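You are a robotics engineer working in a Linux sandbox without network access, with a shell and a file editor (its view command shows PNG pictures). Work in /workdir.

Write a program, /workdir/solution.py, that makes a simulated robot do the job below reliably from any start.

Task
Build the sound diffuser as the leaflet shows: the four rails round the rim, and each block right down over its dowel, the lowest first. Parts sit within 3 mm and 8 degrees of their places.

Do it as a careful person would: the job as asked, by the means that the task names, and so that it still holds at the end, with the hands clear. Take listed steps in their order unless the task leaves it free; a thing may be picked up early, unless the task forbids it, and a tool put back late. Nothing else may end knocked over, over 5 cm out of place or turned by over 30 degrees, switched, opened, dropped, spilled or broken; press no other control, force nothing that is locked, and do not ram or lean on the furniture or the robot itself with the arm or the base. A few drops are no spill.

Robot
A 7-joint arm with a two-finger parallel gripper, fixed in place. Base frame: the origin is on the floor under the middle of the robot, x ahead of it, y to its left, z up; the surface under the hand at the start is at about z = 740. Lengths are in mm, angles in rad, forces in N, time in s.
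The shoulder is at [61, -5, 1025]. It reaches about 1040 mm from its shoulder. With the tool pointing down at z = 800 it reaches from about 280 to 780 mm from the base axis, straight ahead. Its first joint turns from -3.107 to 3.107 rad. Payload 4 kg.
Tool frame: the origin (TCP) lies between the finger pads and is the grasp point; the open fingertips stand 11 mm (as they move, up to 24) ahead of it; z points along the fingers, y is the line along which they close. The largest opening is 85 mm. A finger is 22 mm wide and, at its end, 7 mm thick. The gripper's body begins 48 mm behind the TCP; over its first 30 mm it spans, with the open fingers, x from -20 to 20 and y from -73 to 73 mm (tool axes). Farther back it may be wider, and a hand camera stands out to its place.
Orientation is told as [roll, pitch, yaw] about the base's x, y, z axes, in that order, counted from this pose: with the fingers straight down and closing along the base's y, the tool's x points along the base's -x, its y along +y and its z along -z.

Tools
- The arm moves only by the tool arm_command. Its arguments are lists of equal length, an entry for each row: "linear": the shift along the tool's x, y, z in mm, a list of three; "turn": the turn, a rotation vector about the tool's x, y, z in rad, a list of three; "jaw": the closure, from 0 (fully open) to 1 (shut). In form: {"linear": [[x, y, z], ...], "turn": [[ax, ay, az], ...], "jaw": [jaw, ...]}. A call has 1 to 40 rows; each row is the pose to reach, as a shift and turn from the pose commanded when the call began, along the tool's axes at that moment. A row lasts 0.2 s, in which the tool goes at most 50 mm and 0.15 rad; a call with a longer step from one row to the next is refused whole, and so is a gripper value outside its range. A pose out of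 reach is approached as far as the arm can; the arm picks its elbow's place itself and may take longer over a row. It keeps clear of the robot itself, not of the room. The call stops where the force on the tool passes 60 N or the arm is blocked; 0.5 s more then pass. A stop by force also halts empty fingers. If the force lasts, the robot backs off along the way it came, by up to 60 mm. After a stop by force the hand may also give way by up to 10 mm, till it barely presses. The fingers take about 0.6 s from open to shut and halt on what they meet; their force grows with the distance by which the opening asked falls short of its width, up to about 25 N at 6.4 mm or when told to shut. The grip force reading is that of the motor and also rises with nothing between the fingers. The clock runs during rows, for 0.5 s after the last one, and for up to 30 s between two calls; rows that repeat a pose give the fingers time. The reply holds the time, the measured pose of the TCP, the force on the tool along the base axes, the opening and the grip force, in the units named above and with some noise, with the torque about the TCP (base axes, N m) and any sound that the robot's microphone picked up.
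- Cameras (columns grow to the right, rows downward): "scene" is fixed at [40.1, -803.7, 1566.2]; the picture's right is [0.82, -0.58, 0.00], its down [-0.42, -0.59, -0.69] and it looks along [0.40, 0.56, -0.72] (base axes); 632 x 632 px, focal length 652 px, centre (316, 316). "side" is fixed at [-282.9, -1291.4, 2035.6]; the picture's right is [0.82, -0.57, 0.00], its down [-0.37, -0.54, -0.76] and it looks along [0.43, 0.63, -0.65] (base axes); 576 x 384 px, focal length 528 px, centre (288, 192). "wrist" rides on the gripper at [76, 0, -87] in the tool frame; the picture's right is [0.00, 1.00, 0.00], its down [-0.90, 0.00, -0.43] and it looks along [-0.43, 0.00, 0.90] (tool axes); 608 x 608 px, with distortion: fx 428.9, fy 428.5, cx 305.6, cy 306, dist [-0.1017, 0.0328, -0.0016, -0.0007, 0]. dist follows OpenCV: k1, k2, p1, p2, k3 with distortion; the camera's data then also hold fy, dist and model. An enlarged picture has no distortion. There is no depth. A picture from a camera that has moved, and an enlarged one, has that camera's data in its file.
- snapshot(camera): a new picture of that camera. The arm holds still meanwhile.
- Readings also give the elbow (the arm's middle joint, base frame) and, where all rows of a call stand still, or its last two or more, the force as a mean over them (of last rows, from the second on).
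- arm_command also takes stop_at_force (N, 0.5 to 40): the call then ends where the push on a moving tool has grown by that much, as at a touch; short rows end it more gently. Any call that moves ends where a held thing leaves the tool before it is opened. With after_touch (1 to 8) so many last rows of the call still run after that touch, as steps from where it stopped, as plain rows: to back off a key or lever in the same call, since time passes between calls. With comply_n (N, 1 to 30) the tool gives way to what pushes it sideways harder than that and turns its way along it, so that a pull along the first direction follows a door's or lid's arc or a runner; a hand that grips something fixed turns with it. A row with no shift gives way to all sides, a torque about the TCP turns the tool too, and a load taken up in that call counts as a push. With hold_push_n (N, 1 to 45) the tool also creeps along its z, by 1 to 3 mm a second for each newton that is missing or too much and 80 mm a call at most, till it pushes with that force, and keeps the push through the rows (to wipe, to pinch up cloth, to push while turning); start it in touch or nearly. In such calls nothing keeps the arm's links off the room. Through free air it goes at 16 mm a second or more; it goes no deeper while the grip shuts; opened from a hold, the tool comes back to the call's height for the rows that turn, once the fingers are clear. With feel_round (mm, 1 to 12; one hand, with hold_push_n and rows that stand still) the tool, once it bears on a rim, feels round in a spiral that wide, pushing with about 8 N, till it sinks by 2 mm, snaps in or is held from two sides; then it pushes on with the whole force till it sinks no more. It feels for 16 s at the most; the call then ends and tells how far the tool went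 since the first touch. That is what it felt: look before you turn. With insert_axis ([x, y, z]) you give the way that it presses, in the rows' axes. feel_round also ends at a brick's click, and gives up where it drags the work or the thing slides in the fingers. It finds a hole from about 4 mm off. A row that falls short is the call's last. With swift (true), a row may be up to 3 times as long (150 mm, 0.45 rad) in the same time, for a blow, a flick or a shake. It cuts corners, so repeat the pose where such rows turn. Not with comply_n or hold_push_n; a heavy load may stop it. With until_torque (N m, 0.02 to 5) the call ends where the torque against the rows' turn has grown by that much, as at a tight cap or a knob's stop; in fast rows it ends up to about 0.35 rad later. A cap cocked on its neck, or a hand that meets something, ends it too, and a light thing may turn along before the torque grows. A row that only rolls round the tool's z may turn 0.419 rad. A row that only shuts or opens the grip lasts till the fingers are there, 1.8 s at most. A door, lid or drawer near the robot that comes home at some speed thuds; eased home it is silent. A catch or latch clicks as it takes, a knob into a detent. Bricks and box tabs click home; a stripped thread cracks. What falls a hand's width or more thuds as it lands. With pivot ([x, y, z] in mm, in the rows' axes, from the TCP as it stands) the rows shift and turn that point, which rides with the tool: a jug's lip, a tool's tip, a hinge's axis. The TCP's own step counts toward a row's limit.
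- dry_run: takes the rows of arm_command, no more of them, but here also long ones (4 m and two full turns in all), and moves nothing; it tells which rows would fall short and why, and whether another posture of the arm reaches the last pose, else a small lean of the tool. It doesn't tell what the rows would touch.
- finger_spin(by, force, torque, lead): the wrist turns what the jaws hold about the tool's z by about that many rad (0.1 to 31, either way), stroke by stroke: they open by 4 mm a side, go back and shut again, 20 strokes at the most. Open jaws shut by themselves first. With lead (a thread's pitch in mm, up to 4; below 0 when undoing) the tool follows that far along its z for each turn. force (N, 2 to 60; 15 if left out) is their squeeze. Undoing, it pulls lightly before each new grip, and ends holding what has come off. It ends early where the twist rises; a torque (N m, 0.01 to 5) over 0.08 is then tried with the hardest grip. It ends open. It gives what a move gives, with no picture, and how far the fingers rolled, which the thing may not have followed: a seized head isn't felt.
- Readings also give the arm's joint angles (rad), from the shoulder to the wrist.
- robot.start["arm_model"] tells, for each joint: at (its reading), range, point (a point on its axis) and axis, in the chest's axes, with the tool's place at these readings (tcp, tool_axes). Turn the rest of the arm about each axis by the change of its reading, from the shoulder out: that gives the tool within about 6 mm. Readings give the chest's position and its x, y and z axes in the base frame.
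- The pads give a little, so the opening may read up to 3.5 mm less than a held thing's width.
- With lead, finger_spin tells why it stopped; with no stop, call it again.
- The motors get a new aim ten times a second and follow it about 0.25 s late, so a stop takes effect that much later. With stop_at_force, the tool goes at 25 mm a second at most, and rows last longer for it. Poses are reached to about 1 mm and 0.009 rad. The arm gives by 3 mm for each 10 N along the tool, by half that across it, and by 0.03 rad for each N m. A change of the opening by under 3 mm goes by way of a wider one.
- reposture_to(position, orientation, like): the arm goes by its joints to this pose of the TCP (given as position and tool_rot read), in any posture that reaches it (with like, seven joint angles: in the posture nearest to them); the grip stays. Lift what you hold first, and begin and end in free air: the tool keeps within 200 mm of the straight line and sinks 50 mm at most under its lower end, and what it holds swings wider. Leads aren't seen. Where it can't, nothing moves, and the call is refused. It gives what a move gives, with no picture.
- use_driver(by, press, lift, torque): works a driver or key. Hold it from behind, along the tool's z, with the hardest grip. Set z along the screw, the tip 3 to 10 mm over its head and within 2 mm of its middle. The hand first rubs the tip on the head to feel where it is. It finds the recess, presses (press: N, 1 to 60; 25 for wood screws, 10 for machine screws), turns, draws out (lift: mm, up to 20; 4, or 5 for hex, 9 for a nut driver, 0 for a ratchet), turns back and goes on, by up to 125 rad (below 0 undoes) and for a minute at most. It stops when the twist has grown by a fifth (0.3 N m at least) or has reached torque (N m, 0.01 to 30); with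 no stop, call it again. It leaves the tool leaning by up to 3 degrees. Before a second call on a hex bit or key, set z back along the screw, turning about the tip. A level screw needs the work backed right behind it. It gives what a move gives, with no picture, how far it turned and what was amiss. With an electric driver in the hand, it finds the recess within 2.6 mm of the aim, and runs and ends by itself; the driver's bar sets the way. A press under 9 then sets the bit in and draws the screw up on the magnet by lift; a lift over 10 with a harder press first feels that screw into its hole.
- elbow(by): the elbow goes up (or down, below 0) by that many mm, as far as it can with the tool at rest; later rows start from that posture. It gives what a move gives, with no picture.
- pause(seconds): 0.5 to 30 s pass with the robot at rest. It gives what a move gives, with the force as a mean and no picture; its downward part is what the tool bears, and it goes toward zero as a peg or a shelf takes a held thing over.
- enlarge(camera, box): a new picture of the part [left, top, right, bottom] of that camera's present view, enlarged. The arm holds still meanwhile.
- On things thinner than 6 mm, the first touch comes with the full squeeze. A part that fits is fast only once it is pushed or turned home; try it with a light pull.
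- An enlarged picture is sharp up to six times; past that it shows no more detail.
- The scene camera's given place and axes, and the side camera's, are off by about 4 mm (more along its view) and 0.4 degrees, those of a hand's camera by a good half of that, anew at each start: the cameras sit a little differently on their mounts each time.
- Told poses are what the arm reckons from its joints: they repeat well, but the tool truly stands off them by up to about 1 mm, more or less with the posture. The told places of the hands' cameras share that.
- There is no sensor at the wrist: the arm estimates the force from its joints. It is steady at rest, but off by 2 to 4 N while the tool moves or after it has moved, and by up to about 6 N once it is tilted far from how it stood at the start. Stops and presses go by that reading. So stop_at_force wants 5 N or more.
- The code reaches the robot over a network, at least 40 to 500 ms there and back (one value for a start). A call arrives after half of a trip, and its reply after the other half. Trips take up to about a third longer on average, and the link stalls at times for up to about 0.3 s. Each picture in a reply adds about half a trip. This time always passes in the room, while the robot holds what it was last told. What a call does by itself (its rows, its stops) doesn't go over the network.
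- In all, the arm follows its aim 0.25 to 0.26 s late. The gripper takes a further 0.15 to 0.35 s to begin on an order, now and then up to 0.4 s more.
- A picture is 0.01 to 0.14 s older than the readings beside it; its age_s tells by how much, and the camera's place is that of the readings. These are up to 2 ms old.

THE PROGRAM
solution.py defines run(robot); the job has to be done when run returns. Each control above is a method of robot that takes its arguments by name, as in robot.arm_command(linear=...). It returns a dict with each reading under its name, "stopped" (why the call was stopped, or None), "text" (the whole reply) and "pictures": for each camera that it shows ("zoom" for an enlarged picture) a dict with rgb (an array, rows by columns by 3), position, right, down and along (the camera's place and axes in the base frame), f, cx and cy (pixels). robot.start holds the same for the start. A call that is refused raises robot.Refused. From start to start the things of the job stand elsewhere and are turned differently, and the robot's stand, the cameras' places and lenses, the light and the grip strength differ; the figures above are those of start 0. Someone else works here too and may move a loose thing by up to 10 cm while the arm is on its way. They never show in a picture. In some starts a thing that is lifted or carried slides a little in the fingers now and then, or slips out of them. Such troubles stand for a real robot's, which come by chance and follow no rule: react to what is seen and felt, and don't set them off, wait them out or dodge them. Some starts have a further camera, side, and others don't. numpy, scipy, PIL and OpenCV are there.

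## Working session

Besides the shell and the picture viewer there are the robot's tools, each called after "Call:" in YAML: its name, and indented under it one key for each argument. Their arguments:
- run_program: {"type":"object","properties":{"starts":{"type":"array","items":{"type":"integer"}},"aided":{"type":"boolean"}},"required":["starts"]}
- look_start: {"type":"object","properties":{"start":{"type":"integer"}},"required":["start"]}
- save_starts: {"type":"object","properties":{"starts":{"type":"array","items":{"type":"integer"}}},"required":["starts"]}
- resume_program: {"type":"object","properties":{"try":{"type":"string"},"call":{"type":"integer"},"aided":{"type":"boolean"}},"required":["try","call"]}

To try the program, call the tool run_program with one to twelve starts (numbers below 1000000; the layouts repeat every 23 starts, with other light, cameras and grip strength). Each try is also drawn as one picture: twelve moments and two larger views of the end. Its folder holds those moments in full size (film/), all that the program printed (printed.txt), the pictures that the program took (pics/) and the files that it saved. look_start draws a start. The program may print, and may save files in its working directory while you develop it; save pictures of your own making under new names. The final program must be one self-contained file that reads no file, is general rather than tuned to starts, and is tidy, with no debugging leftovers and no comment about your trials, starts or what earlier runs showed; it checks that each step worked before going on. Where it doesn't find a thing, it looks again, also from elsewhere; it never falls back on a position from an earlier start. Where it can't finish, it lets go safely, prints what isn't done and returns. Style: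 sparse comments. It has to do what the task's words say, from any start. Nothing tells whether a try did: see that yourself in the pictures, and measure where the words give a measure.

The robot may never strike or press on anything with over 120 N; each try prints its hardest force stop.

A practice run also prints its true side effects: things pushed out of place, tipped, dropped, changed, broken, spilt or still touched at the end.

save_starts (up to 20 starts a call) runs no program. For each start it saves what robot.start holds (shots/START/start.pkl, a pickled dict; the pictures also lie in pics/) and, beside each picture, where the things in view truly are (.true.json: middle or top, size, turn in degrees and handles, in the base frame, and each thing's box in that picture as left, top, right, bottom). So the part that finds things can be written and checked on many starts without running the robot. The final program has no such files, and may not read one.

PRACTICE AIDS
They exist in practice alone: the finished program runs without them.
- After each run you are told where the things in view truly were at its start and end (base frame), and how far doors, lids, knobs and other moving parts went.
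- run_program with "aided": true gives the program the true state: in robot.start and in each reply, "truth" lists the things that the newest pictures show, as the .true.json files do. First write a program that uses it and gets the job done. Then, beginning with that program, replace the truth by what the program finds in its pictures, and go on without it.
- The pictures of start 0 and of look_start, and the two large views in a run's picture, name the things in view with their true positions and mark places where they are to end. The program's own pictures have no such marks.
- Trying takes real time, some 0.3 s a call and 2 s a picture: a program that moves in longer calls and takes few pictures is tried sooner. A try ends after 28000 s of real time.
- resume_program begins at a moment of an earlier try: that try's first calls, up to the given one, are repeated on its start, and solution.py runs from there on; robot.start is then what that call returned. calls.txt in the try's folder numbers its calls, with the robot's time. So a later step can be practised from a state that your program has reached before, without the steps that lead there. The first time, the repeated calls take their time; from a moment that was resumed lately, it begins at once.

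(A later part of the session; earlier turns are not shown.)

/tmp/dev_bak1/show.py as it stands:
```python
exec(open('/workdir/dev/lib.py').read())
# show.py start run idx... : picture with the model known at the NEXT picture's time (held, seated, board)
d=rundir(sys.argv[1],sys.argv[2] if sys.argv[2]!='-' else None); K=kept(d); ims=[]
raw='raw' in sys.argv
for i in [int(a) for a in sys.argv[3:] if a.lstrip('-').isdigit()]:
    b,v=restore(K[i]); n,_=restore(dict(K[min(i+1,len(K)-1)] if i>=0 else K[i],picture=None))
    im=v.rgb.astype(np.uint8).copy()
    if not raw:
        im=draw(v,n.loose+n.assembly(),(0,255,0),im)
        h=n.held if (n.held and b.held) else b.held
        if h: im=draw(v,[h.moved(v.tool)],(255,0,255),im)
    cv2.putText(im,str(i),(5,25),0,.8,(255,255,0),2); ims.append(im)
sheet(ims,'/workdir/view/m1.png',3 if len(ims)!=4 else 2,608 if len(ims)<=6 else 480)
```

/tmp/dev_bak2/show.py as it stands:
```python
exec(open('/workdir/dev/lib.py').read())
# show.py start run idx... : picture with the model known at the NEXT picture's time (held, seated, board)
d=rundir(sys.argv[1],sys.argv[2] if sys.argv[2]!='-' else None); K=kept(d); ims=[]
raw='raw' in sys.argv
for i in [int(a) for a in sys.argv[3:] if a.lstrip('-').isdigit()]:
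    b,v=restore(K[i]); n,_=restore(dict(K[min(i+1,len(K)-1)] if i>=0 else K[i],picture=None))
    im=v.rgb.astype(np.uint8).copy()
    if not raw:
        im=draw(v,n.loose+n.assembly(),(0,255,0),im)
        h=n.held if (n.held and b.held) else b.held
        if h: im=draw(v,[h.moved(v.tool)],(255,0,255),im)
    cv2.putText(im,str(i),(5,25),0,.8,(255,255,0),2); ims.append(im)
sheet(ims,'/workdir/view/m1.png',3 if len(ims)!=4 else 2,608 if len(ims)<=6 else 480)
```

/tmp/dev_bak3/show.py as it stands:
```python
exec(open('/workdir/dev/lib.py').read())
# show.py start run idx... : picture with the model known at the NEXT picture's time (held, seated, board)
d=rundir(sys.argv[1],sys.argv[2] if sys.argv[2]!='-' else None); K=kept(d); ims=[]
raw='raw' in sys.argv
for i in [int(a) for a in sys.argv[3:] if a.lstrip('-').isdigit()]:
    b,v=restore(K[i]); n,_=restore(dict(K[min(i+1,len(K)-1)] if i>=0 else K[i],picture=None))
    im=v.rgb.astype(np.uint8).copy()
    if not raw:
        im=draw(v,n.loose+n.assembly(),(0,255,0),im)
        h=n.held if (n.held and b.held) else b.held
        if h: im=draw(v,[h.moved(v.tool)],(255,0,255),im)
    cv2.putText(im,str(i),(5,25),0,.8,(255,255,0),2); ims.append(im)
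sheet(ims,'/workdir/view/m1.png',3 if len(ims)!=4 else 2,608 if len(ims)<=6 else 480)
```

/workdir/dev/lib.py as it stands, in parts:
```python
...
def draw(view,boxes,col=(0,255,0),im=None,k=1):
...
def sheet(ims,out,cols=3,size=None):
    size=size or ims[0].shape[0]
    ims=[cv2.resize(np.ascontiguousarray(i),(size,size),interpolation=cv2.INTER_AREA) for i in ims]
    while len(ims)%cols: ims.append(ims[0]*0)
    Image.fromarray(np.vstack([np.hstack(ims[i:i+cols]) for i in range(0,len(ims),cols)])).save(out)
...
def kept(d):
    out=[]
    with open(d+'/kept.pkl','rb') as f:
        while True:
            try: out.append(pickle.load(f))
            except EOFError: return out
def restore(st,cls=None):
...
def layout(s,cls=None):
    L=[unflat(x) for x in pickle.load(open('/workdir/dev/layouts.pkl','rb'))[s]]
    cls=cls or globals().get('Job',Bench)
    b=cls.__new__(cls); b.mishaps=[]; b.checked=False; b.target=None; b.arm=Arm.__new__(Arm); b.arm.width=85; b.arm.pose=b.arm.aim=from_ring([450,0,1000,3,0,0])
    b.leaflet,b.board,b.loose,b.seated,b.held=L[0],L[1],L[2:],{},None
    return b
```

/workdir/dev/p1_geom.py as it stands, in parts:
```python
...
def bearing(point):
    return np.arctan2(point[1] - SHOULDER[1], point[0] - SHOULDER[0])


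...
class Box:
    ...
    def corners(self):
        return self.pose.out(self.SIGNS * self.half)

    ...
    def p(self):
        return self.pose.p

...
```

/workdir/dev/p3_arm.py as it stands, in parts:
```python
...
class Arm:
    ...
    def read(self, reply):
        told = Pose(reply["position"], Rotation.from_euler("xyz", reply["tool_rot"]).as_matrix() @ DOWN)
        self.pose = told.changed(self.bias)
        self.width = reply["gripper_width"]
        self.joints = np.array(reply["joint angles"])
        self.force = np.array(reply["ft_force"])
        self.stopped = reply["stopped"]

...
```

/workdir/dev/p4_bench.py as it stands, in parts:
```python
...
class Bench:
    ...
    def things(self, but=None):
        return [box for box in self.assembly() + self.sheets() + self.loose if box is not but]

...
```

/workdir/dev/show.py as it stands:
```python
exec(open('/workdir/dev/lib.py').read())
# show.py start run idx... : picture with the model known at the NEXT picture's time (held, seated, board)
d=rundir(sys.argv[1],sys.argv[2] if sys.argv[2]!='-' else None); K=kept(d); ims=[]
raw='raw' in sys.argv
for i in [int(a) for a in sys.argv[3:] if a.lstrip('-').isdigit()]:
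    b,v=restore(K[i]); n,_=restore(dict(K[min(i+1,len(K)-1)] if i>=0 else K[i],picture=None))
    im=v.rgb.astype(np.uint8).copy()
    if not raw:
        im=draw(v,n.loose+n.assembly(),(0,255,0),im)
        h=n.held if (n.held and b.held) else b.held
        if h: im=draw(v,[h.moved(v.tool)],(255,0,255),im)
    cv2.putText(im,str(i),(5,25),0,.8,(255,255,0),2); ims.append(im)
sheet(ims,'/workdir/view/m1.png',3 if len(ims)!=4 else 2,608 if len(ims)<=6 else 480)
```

```bash
cd /workdir; awk '$1>=385 && $1<=452' runs/020_start52/trace.txt | grep -v "move\|elbow" | cut -c1-200; echo ----; awk '$1>=1725' runs/020_start49/trace.txt | grep -v " elbow\| board " | grep -v "review.* 0\.[6-9]" | cut -c1-250 | awk '!/ move / || /stopped/' | head -90
```

```text
  389 picture 43
  389 held rail 0.92 0.92 shift [-0.01 -0.07 -0.35] [-0.16  2.07  4.23]
  389 board 0.97 (0, 0) shift [0.1  0.78 0.26] [-0.46  0.04 -0.49]
  394 TROUBLE injected rail 1 0.5 [623.99 -29.71 864.83]
  398 TROUBLE the hand was stopped on its way down
  408 picture 44
  413 picture 45
  418 picture 46
  424 picture 47
  424 board 0.96 (0, 0) shift [-0.09 -0.55 -0.25] [-0.47 -1.77  0.41]
  424 board 0.97 (0, 0) shift [-0.11  0.35  0.01] [-1.13  2.43  0.63]
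  424 board 0.98 (0, 0) shift [ 0.39 -0.14  0.49] [2.17 0.28 0.23]
  424 board 0.97 (0, 0) shift [ 0.   -0.03 -0.23] [ 0.62 -2.89 -1.11]
  424 board 0.95 (0, 0) shift [-0.28 -0.18 -0.3 ] [-1.03 -1.07  0.41]
  424 board 0.97 (0, 0) shift [-0.1   0.36  0.05] [-1.31  2.87  0.49]
  424 board 0.98 (0, 0) shift [ 0.38 -0.14  0.46] [1.88 0.65 0.11]
  424 board 0.97 (0, 0) shift [ 0.   -0.03 -0.23] [ 0.56 -2.66 -1.04]
  424 review ('rail', 3) 4.0 0.9
  424 review ('rail', 2) 3.9 0.92
  424 review ('rail', 1) 3.9 0.78
  424 review ('rail', 0) 3.9 0.1
  430 picture 48
  435 picture 49
  440 picture 50
  447 picture 51
  450 hole rail 8.5 1.07
  450 hole rail 10.4 1.29
  450 hole rail 9.5 1.18
  450 hole rail 7.9 1.74
  450 hole rail 8.7 1.86
  450 hole rail 11.4 1.56
  450 stock: gone [('brown', array([659.,  16., 790.]), 0.29)] come [('brown', array([659.,  23., 790.]), 0.73, array([0., 0., 1.])), ('rail', array([601.,  -1., 751.]), 0.88, array([ 0.,  0., -1.]))]
  452 take brown [658.81  23.13 790.  ] ring [599.26   0.04 840.34   1.49   0.     0.  ] held [ 0.    0.   50.34] open 50.00000000000002 0.0
----
 1727 picture 195
 1728 held brown 0.72 0.72 shift [-0.84 -0.19 -0.59] [ 4.86 -7.02 -0.02]
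 1733 TROUBLE injected brown 1 0.65 [633.8  -45.66 941.22]
 1735 TROUBLE the hand was stopped on its way down
 1741 picture 196
 1747 picture 197
 1751 picture 198
 1756 picture 199
 1764 review ('white', 0) 2.7 0.53
 1764 review ('white', 3) 2.7 0.27
 1764 review ('white', 1) 3.0 0.01
 1764 review ('brown', 1) 3.7 0.32
 1764 review ('brown', 2) 3.7 0.0
 1772 picture 200
 1777 picture 201
 1782 picture 202
 1787 picture 203
 1789 fallen white [838.55 -39.46 769.52] [835.71 -39.12 772.09] [-0.09 -0.92  0.38] 3.2 0.11 72.5
 1789 fallen white [838.73 -39.24 768.83] [842.28 -41.26 762.11] [0.1  0.81 0.58] 3.2 0.19 76.5
 1789 fallen white [838.56 -39.05 768.98] [842.49 -41.3  762.08] [ 0.79  0.12 -0.59] 3.2 0.2 76.2
 1790 fallen white [838.63 -39.49 769.42] [835.32 -38.46 773.17] [-0.94  0.1   0.34] 3.2 0.12 73.2
 1790 fallen white [838.63 -39.4  768.96] [835.4  -38.91 773.01] [ 0.94 -0.07  0.34] 3.2 0.13 73.4
 1790 fallen white [838.71 -39.14 769.91] [835.57 -38.74 772.3 ] [-0.92  0.11  0.38] 3.2 0.11 72.3
 1790 fallen white [839.24 -39.15 768.43] [842.92 -41.26 761.12] [-0.1   0.8  -0.59] 3.2 0.2 77.0
 1790 fallen white [838.78 -39.27 768.01] [835.41 -39.01 773.  ] [ 0.94  0.06 -0.34] 3.2 0.13 73.5
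 1790 fallen white [838.55 -39.46 769.52] [837.42 -39.03 769.56] [-0.23  0.54  0.81] 3.2 0.27 71.3
 1790 fallen white [838.55 -39.46 769.52] [838.27 -39.28 767.81] [-0.51 -0.78 -0.36] 3.0 0.22 70.1
 1790 fallen white [838.73 -39.24 768.83] [836.55 -38.68 771.03] [ 0.23  0.52 -0.82] 3.0 0.26 70.7
 1790 fallen white [838.73 -39.24 768.83] [838.03 -39.75 768.23] [-0.5   0.79  0.36] 3.0 0.22 70.1
 1790 fallen white [838.56 -39.05 768.98] [836.75 -39.09 770.06] [ 0.75 -0.46 -0.48] 3.0 0.21 69.0
 1790 fallen white [838.56 -39.05 768.98] [837.51 -39.11 769.11] [0.56 0.24 0.79] 3.2 0.24 71.2
 1792 fallen brown [633.35 -86.23 800.11] [633.54 -87.23 798.35] [-0.87  0.    0.49] 3.5 0.5 -1.5
 1792 fallen brown [633.7  -85.94 800.18] [633.18 -86.18 799.95] [-0.86  0.06  0.5 ] 3.5 0.53 -1.3
 1792 fallen brown [633.47 -85.58 799.93] [633.28 -83.45 800.77] [-0.84 -0.02  0.54] 3.6 0.54 -1.1
 1792 fallen brown [633.63 -85.86 800.5 ] [633.44 -83.28 800.9 ] [-0.04 -0.84  0.54] 3.6 0.5 -1.4
 1793 fallen brown [633.15 -85.98 800.58] [633.23 -83.53 801.64] [-0.84  0.03 -0.54] 3.6 0.54 -1.3
 1793 fallen brown [633.39 -86.09 801.48] [633.1  -83.55 801.79] [-0.84 -0.08 -0.53] 3.6 0.46 -2.1
 1793 fallen brown [633.7  -85.47 801.14] [633.44 -83.27 800.87] [ 0.84 -0.04  0.54] 3.6 0.5 -1.3
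 1793 fallen brown [634.49 -82.74 796.19] [634.69 -80.82 796.03] [-0.9   0.11 -0.42] 3.6 0.43 -3.4
 1801 picture 204
 1806 picture 205
 1810 picture 206
 1813 picture 207
 1817 picture 208
 1820 picture 209
 1825 picture 210
 1829 picture 211
 1833 picture 212
 1837 picture 213
 1842 picture 214
 1848 picture 215
 1853 picture 216
 1856 fallen white [838.04 -37.63 767.61] [841.17 -27.71 757.88] [-0.79  0.12 -0.6 ] 3.0 0.1 77.3
 1856 fallen white [838.81 -36.45 764.91] [842.49 -26.04 755.51] [ 0.09  0.73 -0.68] 2.9 0.11 78.1
 1856 fallen white [838.83 -36.54 763.89] [839.89 -39.57 762.51] [-0.96 -0.1  -0.26] 2.9 0.18 74.6
 1856 fallen white [842.17 -37.06 763.43] [836.12 -39.36 770.32] [-0.94 -0.02  0.33] 2.9 0.12 73.4
 1856 fallen white [841.04 -37.42 764.66] [844.94 -50.14 755.98] [-0.17 -0.72 -0.68] 3.0 0.14 81.1
 1856 fallen white [836.4  -37.9  769.45] [840.13 -32.63 759.14] [0.32 0.69 0.65] 3.0 0.12 72.1
 1856 fallen white [836.82 -38.34 767.65] [840.43 -33.98 758.84] [-0.7   0.29  0.66] 3.0 0.14 72.5
 1856 fallen white [837.37 -36.79 763.55] [840.94 -32.37 750.98] [ 0.65 -0.64  0.41] 3.0 0.18 77.1
 1856 fallen white [838.04 -37.63 767.61] [841.02 -33.88 768.53] [-0.79 -0.39 -0.47] 2.7 0.19 74.7
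 1856 fallen white [838.04 -37.63 767.61] [843.5  -31.71 755.64] [ 0.41  0.71 -0.57] 2.8 0.16 77.6
 1856 fallen white [838.81 -36.45 764.91] [843.8  -34.98 758.75] [ 0.59 -0.69 -0.43] 2.8 0.12 79.7
 1856 fallen white [838.81 -36.45 764.91] [848.23 -27.13 750.53] [0.81 0.44 0.4 ] 2.7 0.18 81.4
 1857 fallen white [838.83 -36.54 763.89] [840.63 -40.69 764.2 ] [-0.95 -0.13  0.29] 2.8 0.23 77.1
 1857 fallen white [838.83 -36.54 763.89] [838.9  -38.26 761.85] [ 0.22 -0.2  -0.96] 2.8 0.22 73.6
 1858 fallen brown [632.78 -83.05 798.47] [632.75 -83.19 798.72] [-0.86 -0.11  0.5 ] 3.7 0.51 -3.0
 1858 fallen brown [632.81 -83.18 799.44] [632.94 -82.85 798.55] [0.86 0.1  0.5 ] 3.7 0.53 -3.3
 1858 fallen brown [632.48 -83.05 799.05] [634.38 -82.06 799.72] [-0.41  0.82  0.41] 3.6 0.53 -7.0
 1858 fallen brown [634.32 -81.42 793.85] [634.27 -80.69 793.84] [ 0.33  0.92 -0.21] 3.5 0.57 -7.6
 1858 fallen brown [632.17 -82.14 799.36] [632.15 -81.99 798.88] [-0.93  0.25 -0.25] 3.7 0.52 -4.8
 1858 fallen brown [637.24 -83.66 801.84] [635.38 -83.79 801.53] [-0.82  0.44  0.37] 3.8 0.56 -6.3
 1858 fallen brown [637.5  -83.82 802.04] [635.56 -83.83 801.56] [-0.82  0.43  0.37] 3.8 0.6 -6.4
 1858 fallen brown [636.81 -83.85 801.27] [635.44 -83.85 801.42] [-0.82  0.43  0.38] 3.7 0.58 -6.2
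 1867 picture 217
 1872 picture 218
 1877 picture 219
 1882 picture 220
 1885 fallen white [  60.61 -416.61  756.59] [  61.42 -416.91  762.2 ] [-0.02  1.    0.09] 4.0 0.07 443.9
 1885 fallen white [  59.76 -444.67  755.49] [  56.54 -445.02  753.1 ] [-0.43 -0.61  0.67] 4.0 0.03 495.8
 1885 fallen white [  63.39 -452.54  751.89] [  63.77 -452.51  752.57] [0.11 0.   0.99] 4.0 0.08 475.2
 1885 fallen white [  64.86 -447.76  752.1 ] [  63.44 -449.46  746.26] [0.05 0.08 1.  ] 4.0 0.09 441.3
 1885 fallen white [  58.29 -447.3   752.29] [  52.1  -449.04  747.25] [ 0.11 -0.03 -0.99] 3.9 0.1 449.7
 1885 fallen white [  59.37 -445.24  752.1 ] [  56.63 -445.14  752.32] [-0.35 -0.05 -0.93] 4.0 0.08 438.9
 1885 fallen white [  58.15 -445.89  756.63] [  60.31 -443.82  762.12] [0.98 0.18 0.02] 4.0 0.06 466.5
 1885 fallen white [  59.34 -445.54  757.75] [  60.71 -443.8   762.17] [ 0.18 -0.98  0.06] 4.0 0.06 490.6
 1885 fallen white [  60.61 -416.61  756.59] [  57.9  -414.63  757.64] [ 0.34  0.11 -0.93] 4.0 0.01 443.5
 1885 fallen white [  60.61 -416.61  756.59] [  62.08 -414.66  758.48] [-0.01  1.   -0.03] 4.0 0.06 477.6
 1886 fallen white [  59.76 -444.67  755.49] [  62.39 -441.63  766.35] [-0.3   0.91  0.29] 4.0 0.04 458.3
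 1886 fallen white [  59.76 -444.67  755.49] [  57.   -446.28  749.78] [-0.88 -0.37 -0.29] 4.0 0.08 466.9
```

```bash
cd /workdir; python3 dev/show.py 49 020 196 197 198 199 200 202; cp view/m1.png view/a1.png; python3 dev/show.py 52 020 44 47 49 51;  cp view/m1.png view/a2.png; awk '$1>=2060' runs/020_start49/trace.txt | grep -v " fallen \| board \| review " | cut -c1-250 | tail -32
```

```text
 2232   elbow [-1.13  0.48  0.42  1.68 -0.22  1.03 -2.45]
 2237   move 1860.2 25 [ 504.88 -177.83  909.72] miss [ 0.55 -0.03  0.97] [2.99 3.09 3.23] F [ 1.2 -2.1  1.4] 85.3 0.1 [-0.6  0.6 -0.4  1.6  0.2  1.  -1. ] {} 
 2241   move 1865.8 24 [461.04 307.47 893.85] miss [0.09 0.17 0.54] [-1.28 -6.78  0.64] F [1.  1.1 0.3] 85.3 0.1 [ 0.1  0.8 -1.   1.5  0.7  1.2  0.4] {} 
 2244   move 1869.3 14 [241.28 486.9  885.25] miss [ 0.05  0.44 -0.16] [-0.83 -1.86 -1.5 ] F [ 0.1 -1.8  1.2] 85.3 0.2 [ 0.6  1.  -1.3  1.5  1.   1.4  1.2] {} 
 2246 picture 275
 2246 part 0.51
 2248   move 1872.0 3 [241.37 487.2  885.13] miss [ 0.31 -0.09  0.06] [-0.6  -1.35 -1.09] F [-0.1 -2.   0.6] 41.6 0.1 [ 0.6  1.  -1.3  1.5  1.   1.4  1.2] {} 
 2251   move 1876.1 12 [243.13 485.38 808.51] miss [0.15 0.52 0.38] [-1.03 -1.49  2.61] F [ 0.2 -1.5  0.2] 41.6 0.1 [ 0.6  1.1 -1.1  1.5  1.   1.2  1. ] {'stop_at_force': 7.0} 
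 2252 picture 276
 2252 part 0.42
 2254   move 1878.4 5 [243.22 485.58 896.8 ] miss [ 0.59 -0.79  0.84] [ 1.16 -1.48  2.07] F [-0.3 -2.4  0.2] 41.6 0.1 [ 0.6  1.  -1.2  1.4  0.9  1.4  1.1] {} 
 2256   elbow [ 1.01  0.66 -0.33  1.46  0.23  1.06  1.61]
 2258   move 1883.3 8 [194.11 456.87 981.16] miss [ 0.3   0.42 -0.12] [-0.25  2.85 -4.99] F [ 0.   0.3 -1.7] 41.6 0.0 [ 0.9  0.5 -0.6  1.5  0.3  1.2  2.1] {} 
 2260 picture 277
 2261   elbow [ 1.06  0.48 -0.34  1.48  0.16  1.22  2.24]
 2264   move 1888.6 15 [211.22 532.26 981.16] miss [-20.2  -42.05  10.4 ] [ 72.55 -65.23 275.25] F [-2.7 -0.9  3.4] 41.6 0.0 [ 1.3  0.4 -0.   1.5  0.1  1.1  1.1] {} stopped in row 14: the force on the tool passed its limit at 60 N (the
 2264 TROUBLE the hand was stopped on its way
 2265   move 1889.9 3 [191.02 490.2  991.56] miss [ 2.4 -1.9 -1.1] [-51.61   7.6  -30.19] F [ 0.5 -2.4  1.1] 41.6 0.0 [ 1.3  0.5 -0.   1.4  0.1  1.2  1.1] {} 
 2266   move 1891.0 1 [193.42 488.3  990.46] miss [ 0.  -0.3  0.2] [0. 0. 0.] F [-0.2 -2.8  2. ] 41.6 0.0 [ 1.3  0.5 -0.   1.4  0.1  1.2  1.1] {} 
 2267   move 1892.8 3 [193.42 488.15 990.56] miss [-0.2  -0.34  0.4 ] [-3.4  -2.34  4.98] F [-0.4 -4.1  0.4] 84.8 0.0 [ 1.3  0.5 -0.   1.4  0.1  1.2  1.1] {} 
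 2269   move 1894.5 5 [ 165.38  385.87 1100.  ] miss [-0.36 -0.37  0.46] [-3.71 -0.19  1.2 ] F [-0.2 -0.5 -0.8] 84.8 0.1 [ 1.3  0.2 -0.1  1.5  0.1  1.4  1.1] {} 
 2270   home [ 1.31  0.21  0.02  1.45 -0.    1.48  1.07]
 2271   move 1897.1 3 [ 165.12  386.   1099.46] miss [ 0.1 -0.1 -0.1] [0. 0. 0.] F [-0.8 -0.4  0.9] 84.8 0.1 [ 1.3  0.2  0.   1.4 -0.   1.5  1.1] {} 
 2272   move 1897.9 1 [ 165.17  385.95 1099.41] miss [ 0.05 -0.05 -0.05] [0. 0. 0.] F [-0.9 -0.4  0.8] 84.8 0.1 [ 1.3  0.2  0.   1.4 -0.   1.5  1.1] {} 
 2273   move 1899.2 3 [ 165.19  385.93 1099.39] miss [ 0.03 -0.03 -0.03] [0. 0. 0.] F [-0.8 -0.4  0.7] 84.8 0.1 [ 1.3  0.2  0.   1.4 -0.   1.5  1.1] {} 
 2276   move 1902.7 14 [145.08 456.96 981.16] miss [-0.06  0.34  0.4 ] [-0.86 -3.68  0.34] F [-0.8 -2.4 -1.2] 84.8 0.1 [ 1.2  0.4 -0.3  1.5  0.1  1.2  2.3] {} 
 2278 picture 278
 2281   move 1906.5 15 [154.61 533.67 981.16] miss [-16.4  -40.59   5.61] [ 65.65 -61.68 259.22] F [ 1.5 -3.5  2.7] 84.8 0.2 [1.5 0.4 0.  1.5 0.  1.1 1.1] {} stopped in row 14: the force on the tool passed its limit at 60 N (the
 2281 TROUBLE the hand was stopped on its way
 2281 Stopped nothing more comes of it
 2282   move 1907.4 1 [138.21 493.08 986.77] miss [-0.2  0.   0. ] [-31.41  16.26 -10.12] F [ 1.2 -2.3  1.3] 84.8 0.1 [1.4 0.5 0.  1.4 0.  1.2 1.1] {} 
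 2282 picture 279
```

View /workdir/view/a1.png

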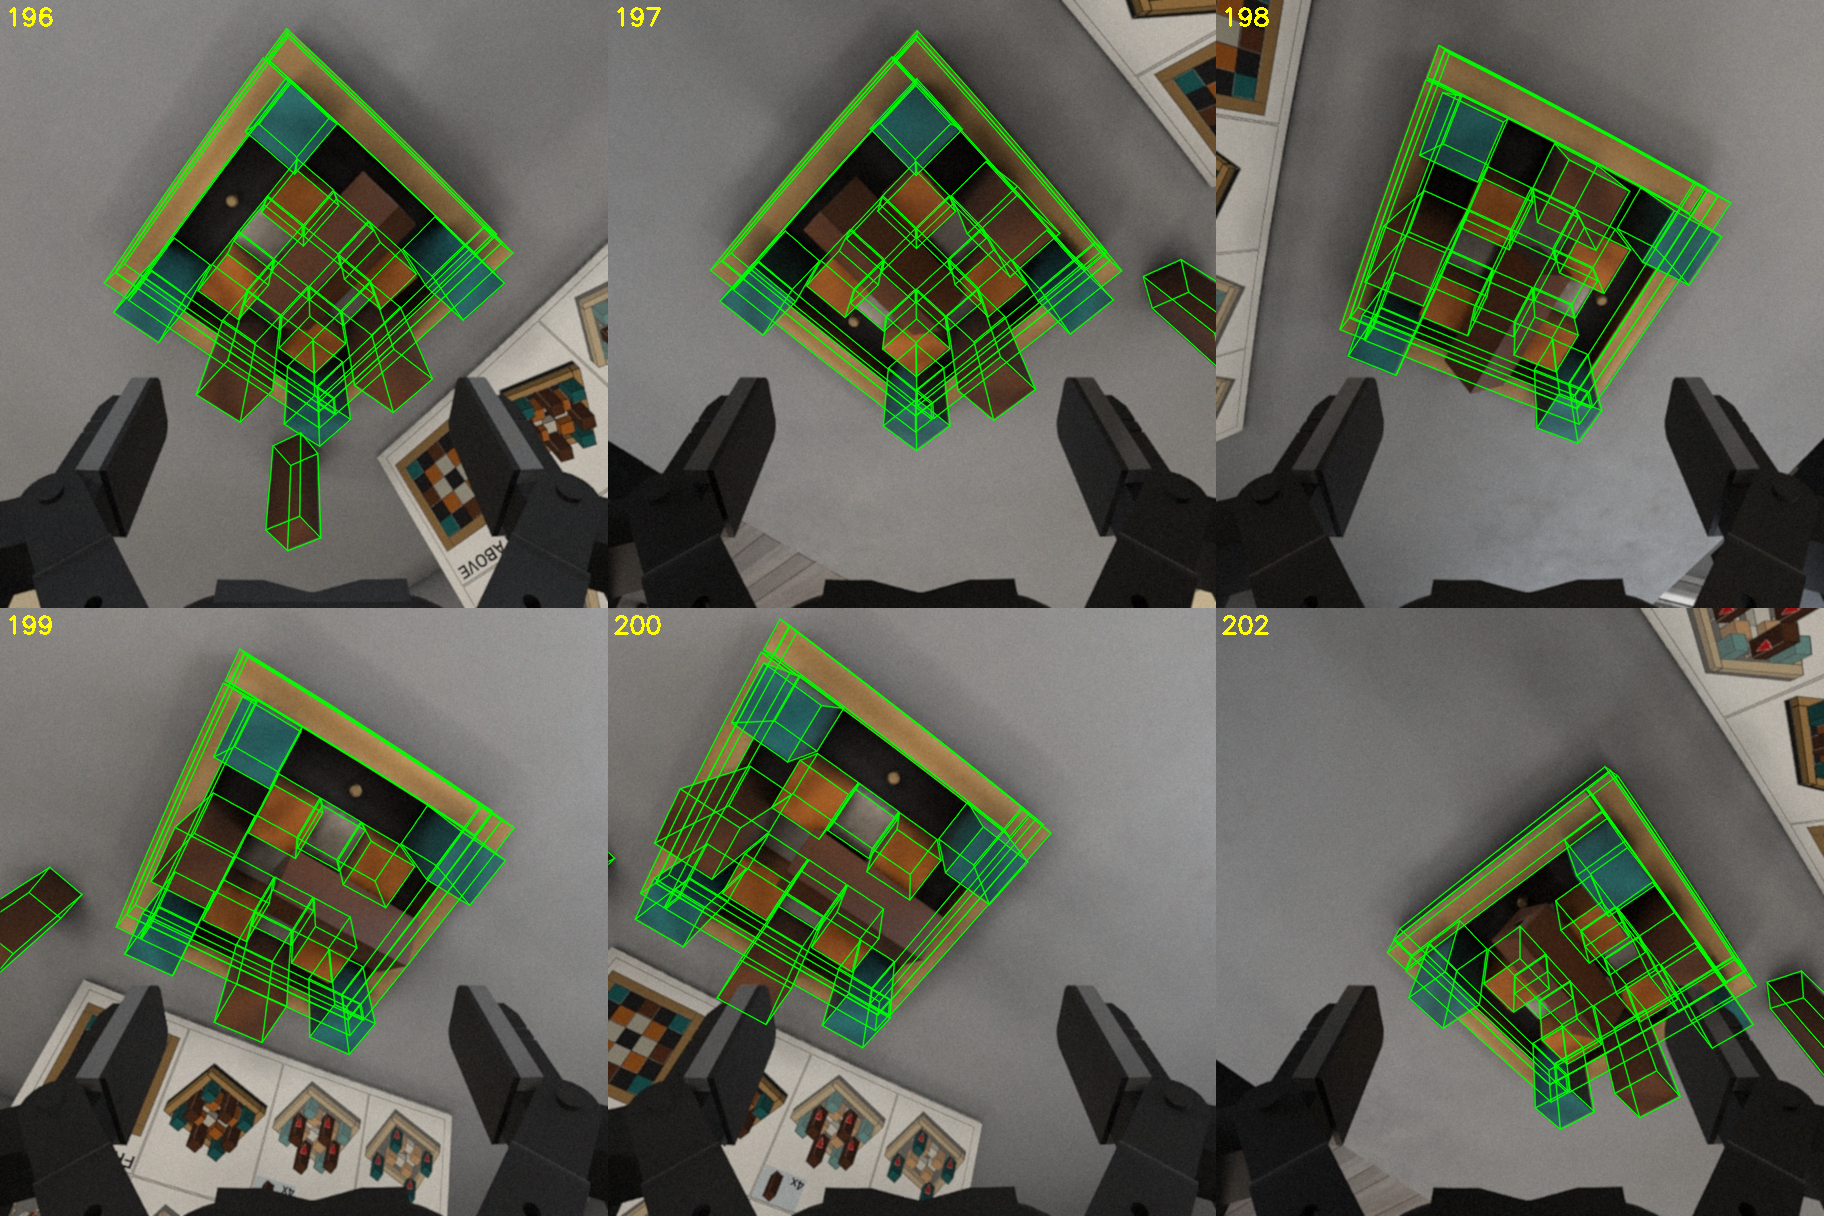

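View /workdir/view/a2.png

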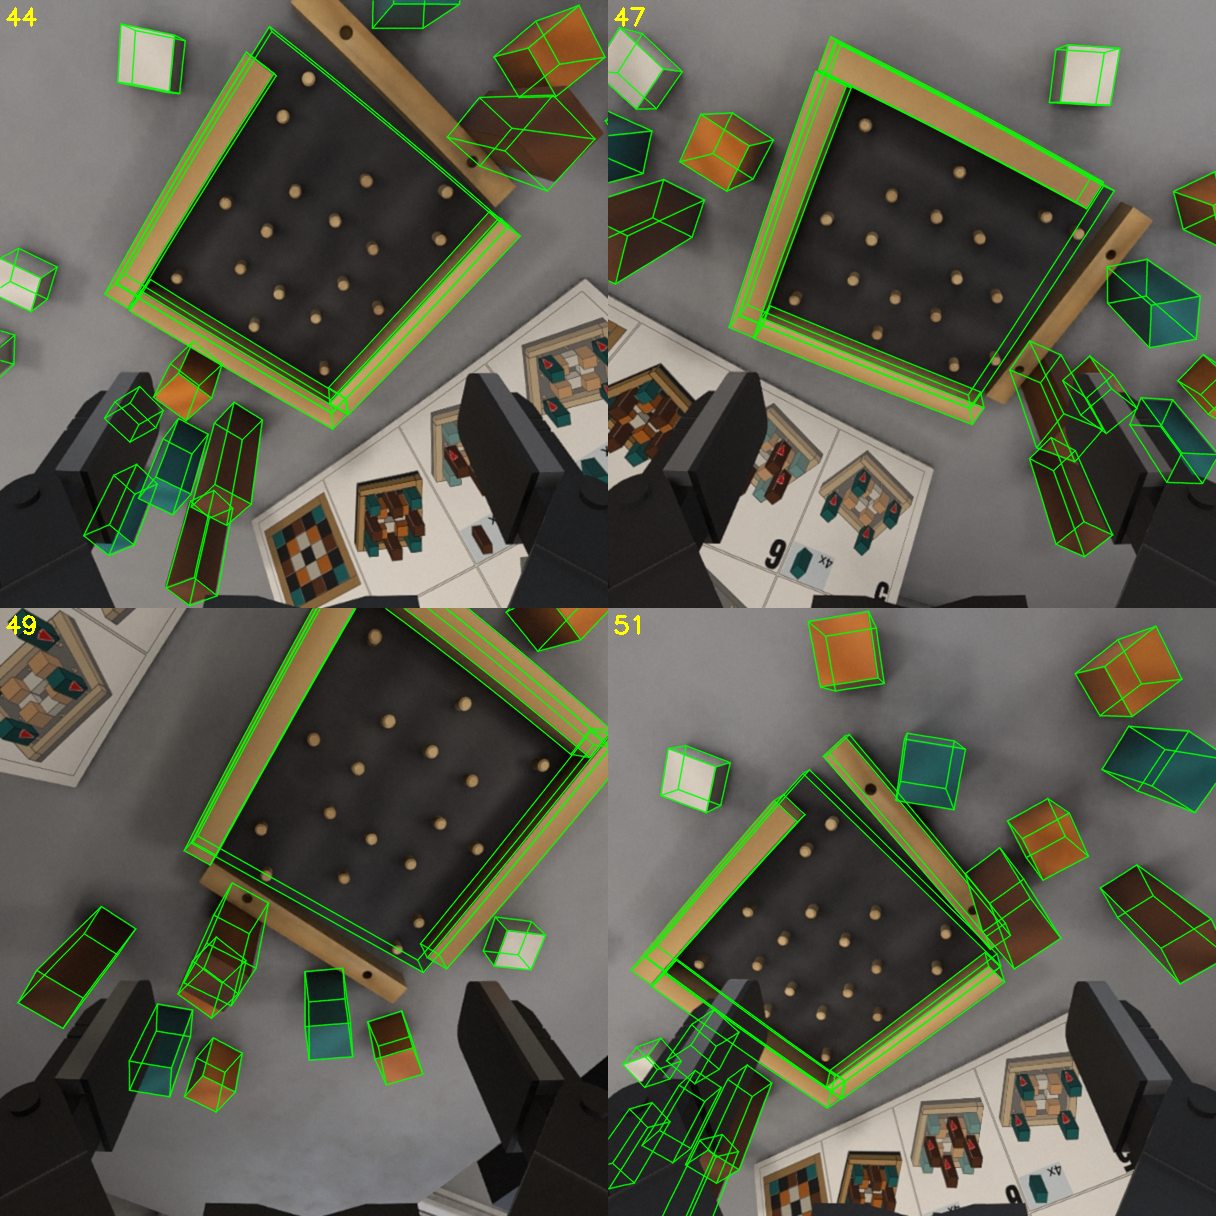

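```bash
cd /workdir; awk '$1>=2060' runs/020_start49/trace.txt | grep "found\|take\|stock\|TROUBLE\|picture 2[4-7][05]" | cut -c1-250; python3 - <<'E'
exec(open('/workdir/dev/lib.py').read())
d='/workdir/runs/020_start49'; K=kept(d); ims=[]
for i in (199,202,275,277,278):
    b,v=restore(K[i]); im=v.rgb.astype(np.uint8).copy()
    if i>270: im=draw(v,b.loose,(0,255,0),im)
    ims.append(im)
ims.append(np.array(Image.open(sorted(glob.glob(d+'/film/*'))[-1]).convert('RGB')))
print(sorted(glob.glob(d+'/film/*'))[-3:])
sheet(ims,'/workdir/view/m1.png',3,500)
E
```

```text
 2062 fallen found brown [633.48 -88.   816.37] [-0.71 -0.7   0.04]
 2088 TROUBLE no white part can be found
 2104 picture 250
 2130 picture 255
 2148 picture 260
 2168 picture 265
 2195 picture 270
 2226 stock: gone [] come [('white', array([276., 487., 757.]), 0.57, array([-1.,  0., -0.])), ('white', array([241., 487., 757.]), 0.56, array([-1.,  0., -0.]))]
 2226 take white [241.28 486.9  757.  ] ring [519.55   1.21 775.07   5.07   0.    -0.  ] held [ 0.    0.   18.07] open 41.00000000000001 1.5
 2246 picture 275
 2264 TROUBLE the hand was stopped on its way
 2281 TROUBLE the hand was stopped on its way
['/workdir/runs/020_start49/film/09_1279s.png', '/workdir/runs/020_start49/film/10_1577s.png', '/workdir/runs/020_start49/film/11_1908s.png']
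```

View /workdir/view/m1.png

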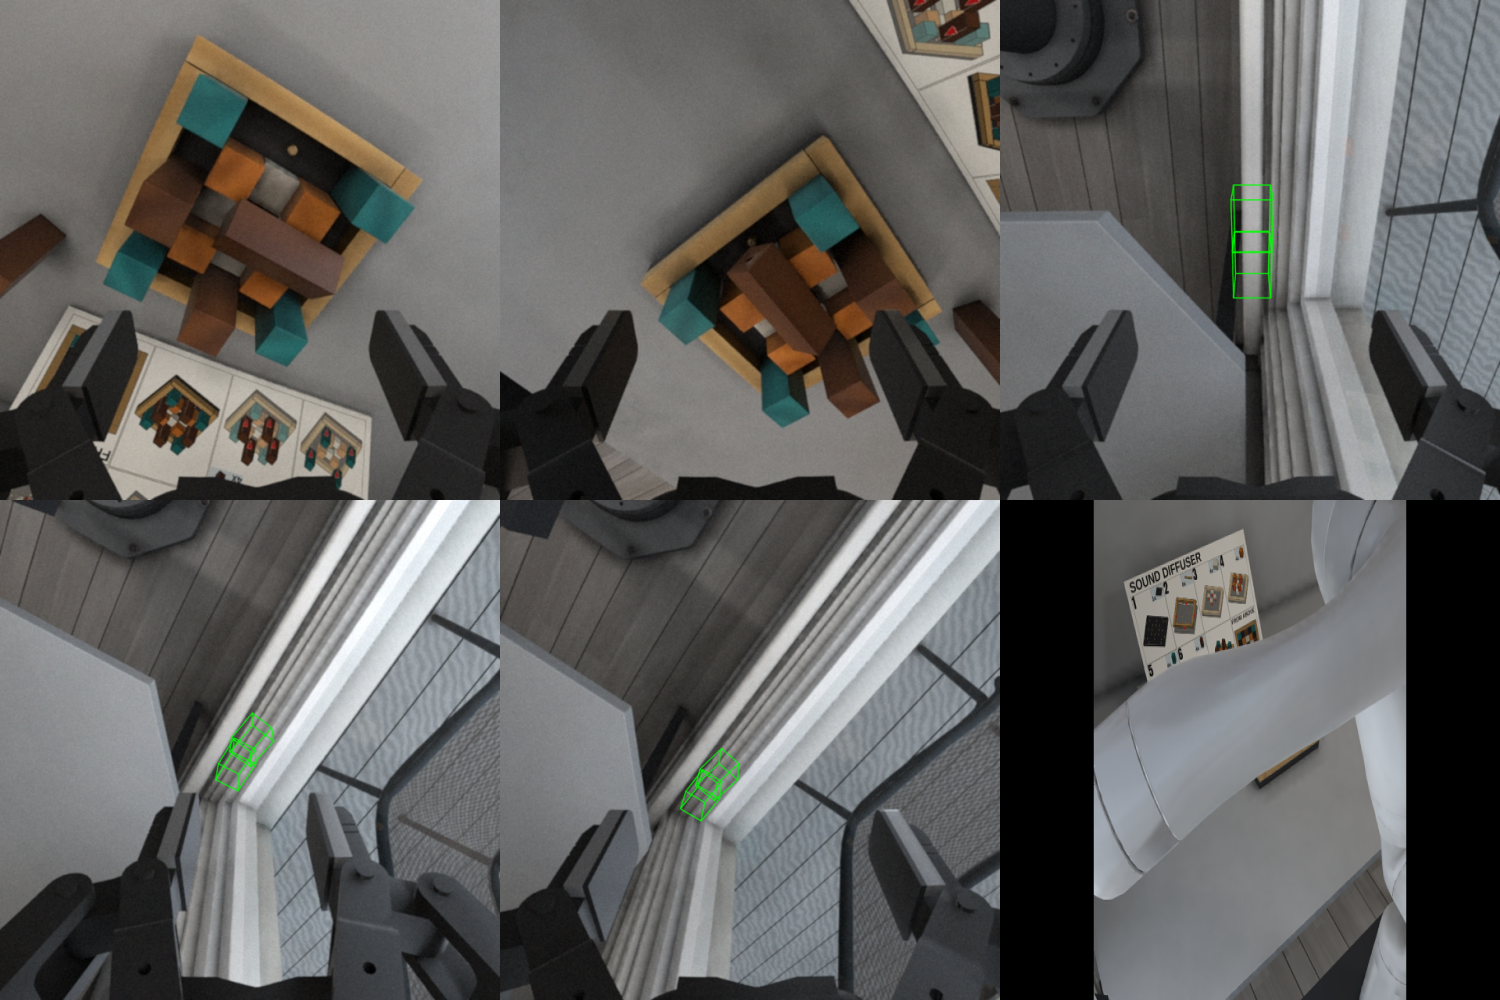

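```bash
cd /workdir; which gcc cc g++ clang tcc; python3 -c "
import importlib
for m in ('mujoco','pybullet','numba','torch','jax','trimesh'):
    print(m, bool(importlib.util.find_spec(m)))
" 2>&1; cat dev/t23.py; python3 - <<'E'
exec(open('/workdir/dev/lib.py').read())
for s in range(23):
    b=layout(s); C=np.vstack([x.corners() for x in b.things(but=b.leaflet)])
    print(s,b.board.p[:2].round(),C[:,:2].min(0).round(),C[:,:2].max(0).round(), bearing(C.T).min().round(2), bearing(C.T).max().round(2))
E
```

```text
Traceback (most recent call last):
  File "<string>", line 4, in <module>
    print(m, bool(importlib.util.find_spec(m)))
                  ^^^^^^^^^^^^^^
AttributeError: module 'importlib' has no attribute 'util'
exec(open('/workdir/dev/t7.py').read().split("if __name__")[0])
# fallen parts: put one part of a kind in another attitude, at the stage of its kind
ATT={'lying':turn([0,np.pi/2,0]),'over':turn([np.pi,0,0]),'side':turn([np.pi/2,0,0])}
rng=np.random.default_rng(int(sys.argv[1]))
for s in map(int,sys.argv[2:]):
  for kind in STEPS:
    for att in (('side','over') if kind=='rail' else ('lying','over')):
        b=prep(s)
        for k in STEPS[:STEPS.index(kind)]:
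            for q in range(4): b.seated[k,q]=place_on(b.board,k,q)
            b.loose=[p for p in b.loose if p.kind!=k]
        mine=[p for p in b.loose if p.kind==kind]; b.loose=[p for p in b.loose if p.kind!=kind]
        for q in range(3): b.seated[kind,q]=place_on(b.board,kind,q)
        for _ in range(200):
            R=about_z(rng.uniform(0,6.3))@ATT[att]; part=Box(Pose(polar(rng.uniform(380,720),bearing(b.board.p)+rng.uniform(-.7,.7),0),R),kind=kind); part.pose.p[2]=TABLE-part.bottom
            if clearance([part],b.obstacles())>3 and b.on_table(part): break
        room=clearance([part],b.obstacles()); b.loose.append(part); t=time.time(); play(b,[kind])
        print(s,kind,att,'room %.0f'%room,round(time.time()-t),*b.notes,flush=True)
0 [ 477. -146.] [ 344. -642.] [747. 364.] -1.04 0.66
1 [ 611. -180.] [ 353. -782.] [765. 322.] -0.94 0.71
2 [ 641. -129.] [ 362. -631.] [758. 333.] -1.12 0.72
3 [ 634. -115.] [ 393. -580.] [836. 344.] -0.85 0.77
4 [549.  46.] [ 326. -450.] [782. 525.] -0.94 0.88
5 [ 573. -132.] [ 331. -718.] [753. 334.] -0.96 0.58
6 [ 613. -131.] [ 407. -708.] [799. 333.] -1.09 0.72
7 [ 496. -193.] [ 320. -766.] [758. 365.] -1.08 0.72
8 [648. -76.] [ 367. -625.] [819. 388.] -1.1 0.86
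9 [490.  84.] [ 326. -388.] [812. 645.] -0.86 0.94
10 [629.  81.] [ 438. -481.] [836. 560.] -0.81 0.97
11 [ 517. -186.] [ 325. -759.] [776. 316.] -1.0 0.53
12 [ 567. -291.] [ 366. -821.] [778. 191.] -1.11 0.33
13 [ 504. -223.] [ 358. -688.] [796. 286.] -1.03 0.48
14 [ 559. -169.] [ 342. -740.] [771. 385.] -1.13 0.61
15 [ 455. -465.] [ -20. -848.] [798. -13.] -1.71 -0.02
16 [651. -77.] [ 345. -651.] [783. 387.] -1.01 0.71
17 [ 612. -180.] [ 395. -671.] [794. 283.] -1.0 0.54
18 [628. -54.] [ 388. -640.] [806. 473.] -1.09 0.71
19 [ 502. -242.] [ 383. -823.] [779. 356.] -1.14 0.69
20 [ 447. -418.] [  74. -800.] [817.  27.] -1.55 0.04
21 [393. -71.] [ 271. -585.] [765. 405.] -1.11 0.88
22 [563. -15.] [ 322. -479.] [770. 508.] -0.91 0.75which: no gcc in (/usr/local/sbin:/usr/local/bin:/usr/sbin:/usr/bin:/sbin:/bin)
which: no cc in (/usr/local/sbin:/usr/local/bin:/usr/sbin:/usr/bin:/sbin:/bin)
which: no g++ in (/usr/local/sbin:/usr/local/bin:/usr/sbin:/usr/bin:/sbin:/bin)
which: no clang in (/usr/local/sbin:/usr/local/bin:/usr/sbin:/usr/bin:/sbin:/bin)
which: no tcc in (/usr/local/sbin:/usr/local/bin:/usr/sbin:/usr/bin:/sbin:/bin)
```

```bash
cd /workdir; python3 -c "
import importlib.util
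for m in ('numba','pybullet','torch'):
    print(m, bool(importlib.util.find_spec(m)))
"; cat dev/t7.py; python3 - <<'E'
exec(open('/workdir/dev/lib.py').read())
ims=[]
for s in (3,4,8,9,10,12,15,18,19,20,21,22):
    im=np.array(Image.open(f'/workdir/shots/{s}/pics/000_scene.png').convert('RGB')); cv2.putText(im,str(s),(5,45),0,1.5,(255,255,0),3); ims.append(im)
sheet(ims,'/workdir/view/m1.png',4,400)
E
```

```text
numba False
pybullet False
torch False
exec(open('/workdir/dev/lib.py').read())
class Sim(Job):
    def take(self,g):
        self.g=g; self.loose.remove(g.part); self.held=g.held
        tilt=np.degrees(np.arccos(min(1,-g.pose.R[2,2])))
        if tilt>20 or g.cost>4.5: self.notes.append(f'{g.part.kind[0]}{tilt:.0f}/{g.held.p[0]:.0f}/c{g.cost:.1f}')
        self.check(g.pose,hand_boxes(85)); self.arm.aim=raised(g.pose,hand_boxes(g.width)+[g.held],self.skyline())
        return True
    def check(self,goal,body):
        try: route(raised(self.arm.aim,body,self.skyline()),raised(goal,body,self.skyline()),body,self.skyline(),self.sheets())
        except Trouble: self.notes.append('NOROUTE%s%s'%(to_ring(self.arm.aim),to_ring(goal)))
        self.arm.aim=goal
    def seat(self):
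        c,q,pose=min(self.seats(self.held),key=lambda x:x[0]); self.check(pose,hand_boxes(self.g.width)+[self.held])
        self.seated[self.held.kind,q]=place_on(self.board,self.held.kind,q); self.held=None
    def set_down(self,spot):
        pose=spot.pose@self.held.pose.inverse(); self.check(pose,hand_boxes(self.g.width)+[self.held])
        self.notes.append(f'[move {spot.kind} {radius(self.g.part.p):.0f}>{radius(spot.p):.0f} room {clearance([spot],self.things()):.0f} s{turns_left(spot.kind,spot.pose.R[2])} t{np.degrees(np.arccos(min(1,-pose.R[2,2]))):.0f}]'); self.loose.append(spot); self.held=None
    def pull(self,rail,way,result):
        self.check(way[0],hand_boxes(85)); self.arm.aim=way[-1]
        self.notes.append(f'[PULL {radius(rail.p):.0f}>{radius(result.p):.0f} d{norm(way[0].p-way[-1].p):.0f} a{np.degrees(wrap(rail.pose.yaw-result.pose.yaw)):.0f} tilt{np.degrees(np.arccos(-way[0].R[2,2])):.0f}]'); rail.pose=result.pose
def prep(s):
    b=layout(s,Sim); b.notes=[]
    if s==15: b.leaflet=leaflet_box(650,-650,-.78)
    b.outline=cv2.convexHull(np.float32(np.vstack([box.corners() for box in b.things(but=b.leaflet)])[:, :2]))
    return b
def play(b,kinds=STEPS):
    try:
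      for kind in kinds:
        for _ in range(16):
            if not any(p.kind==kind for p in b.loose):
                for k in b.open_places([kind]): b.seated[k]=place_on(b.board,*k)
                break
            b.advance()
        else: b.notes.append('LOOP'); break
    except Trouble as e: b.notes.append('TROUBLE '+str(e))
if __name__=='__main__':
  for s in [int(a) for a in sys.argv[1:]]:
    b=prep(s); t=time.time(); play(b)
    print(s,round(time.time()-t),*b.notes,flush=True)
```

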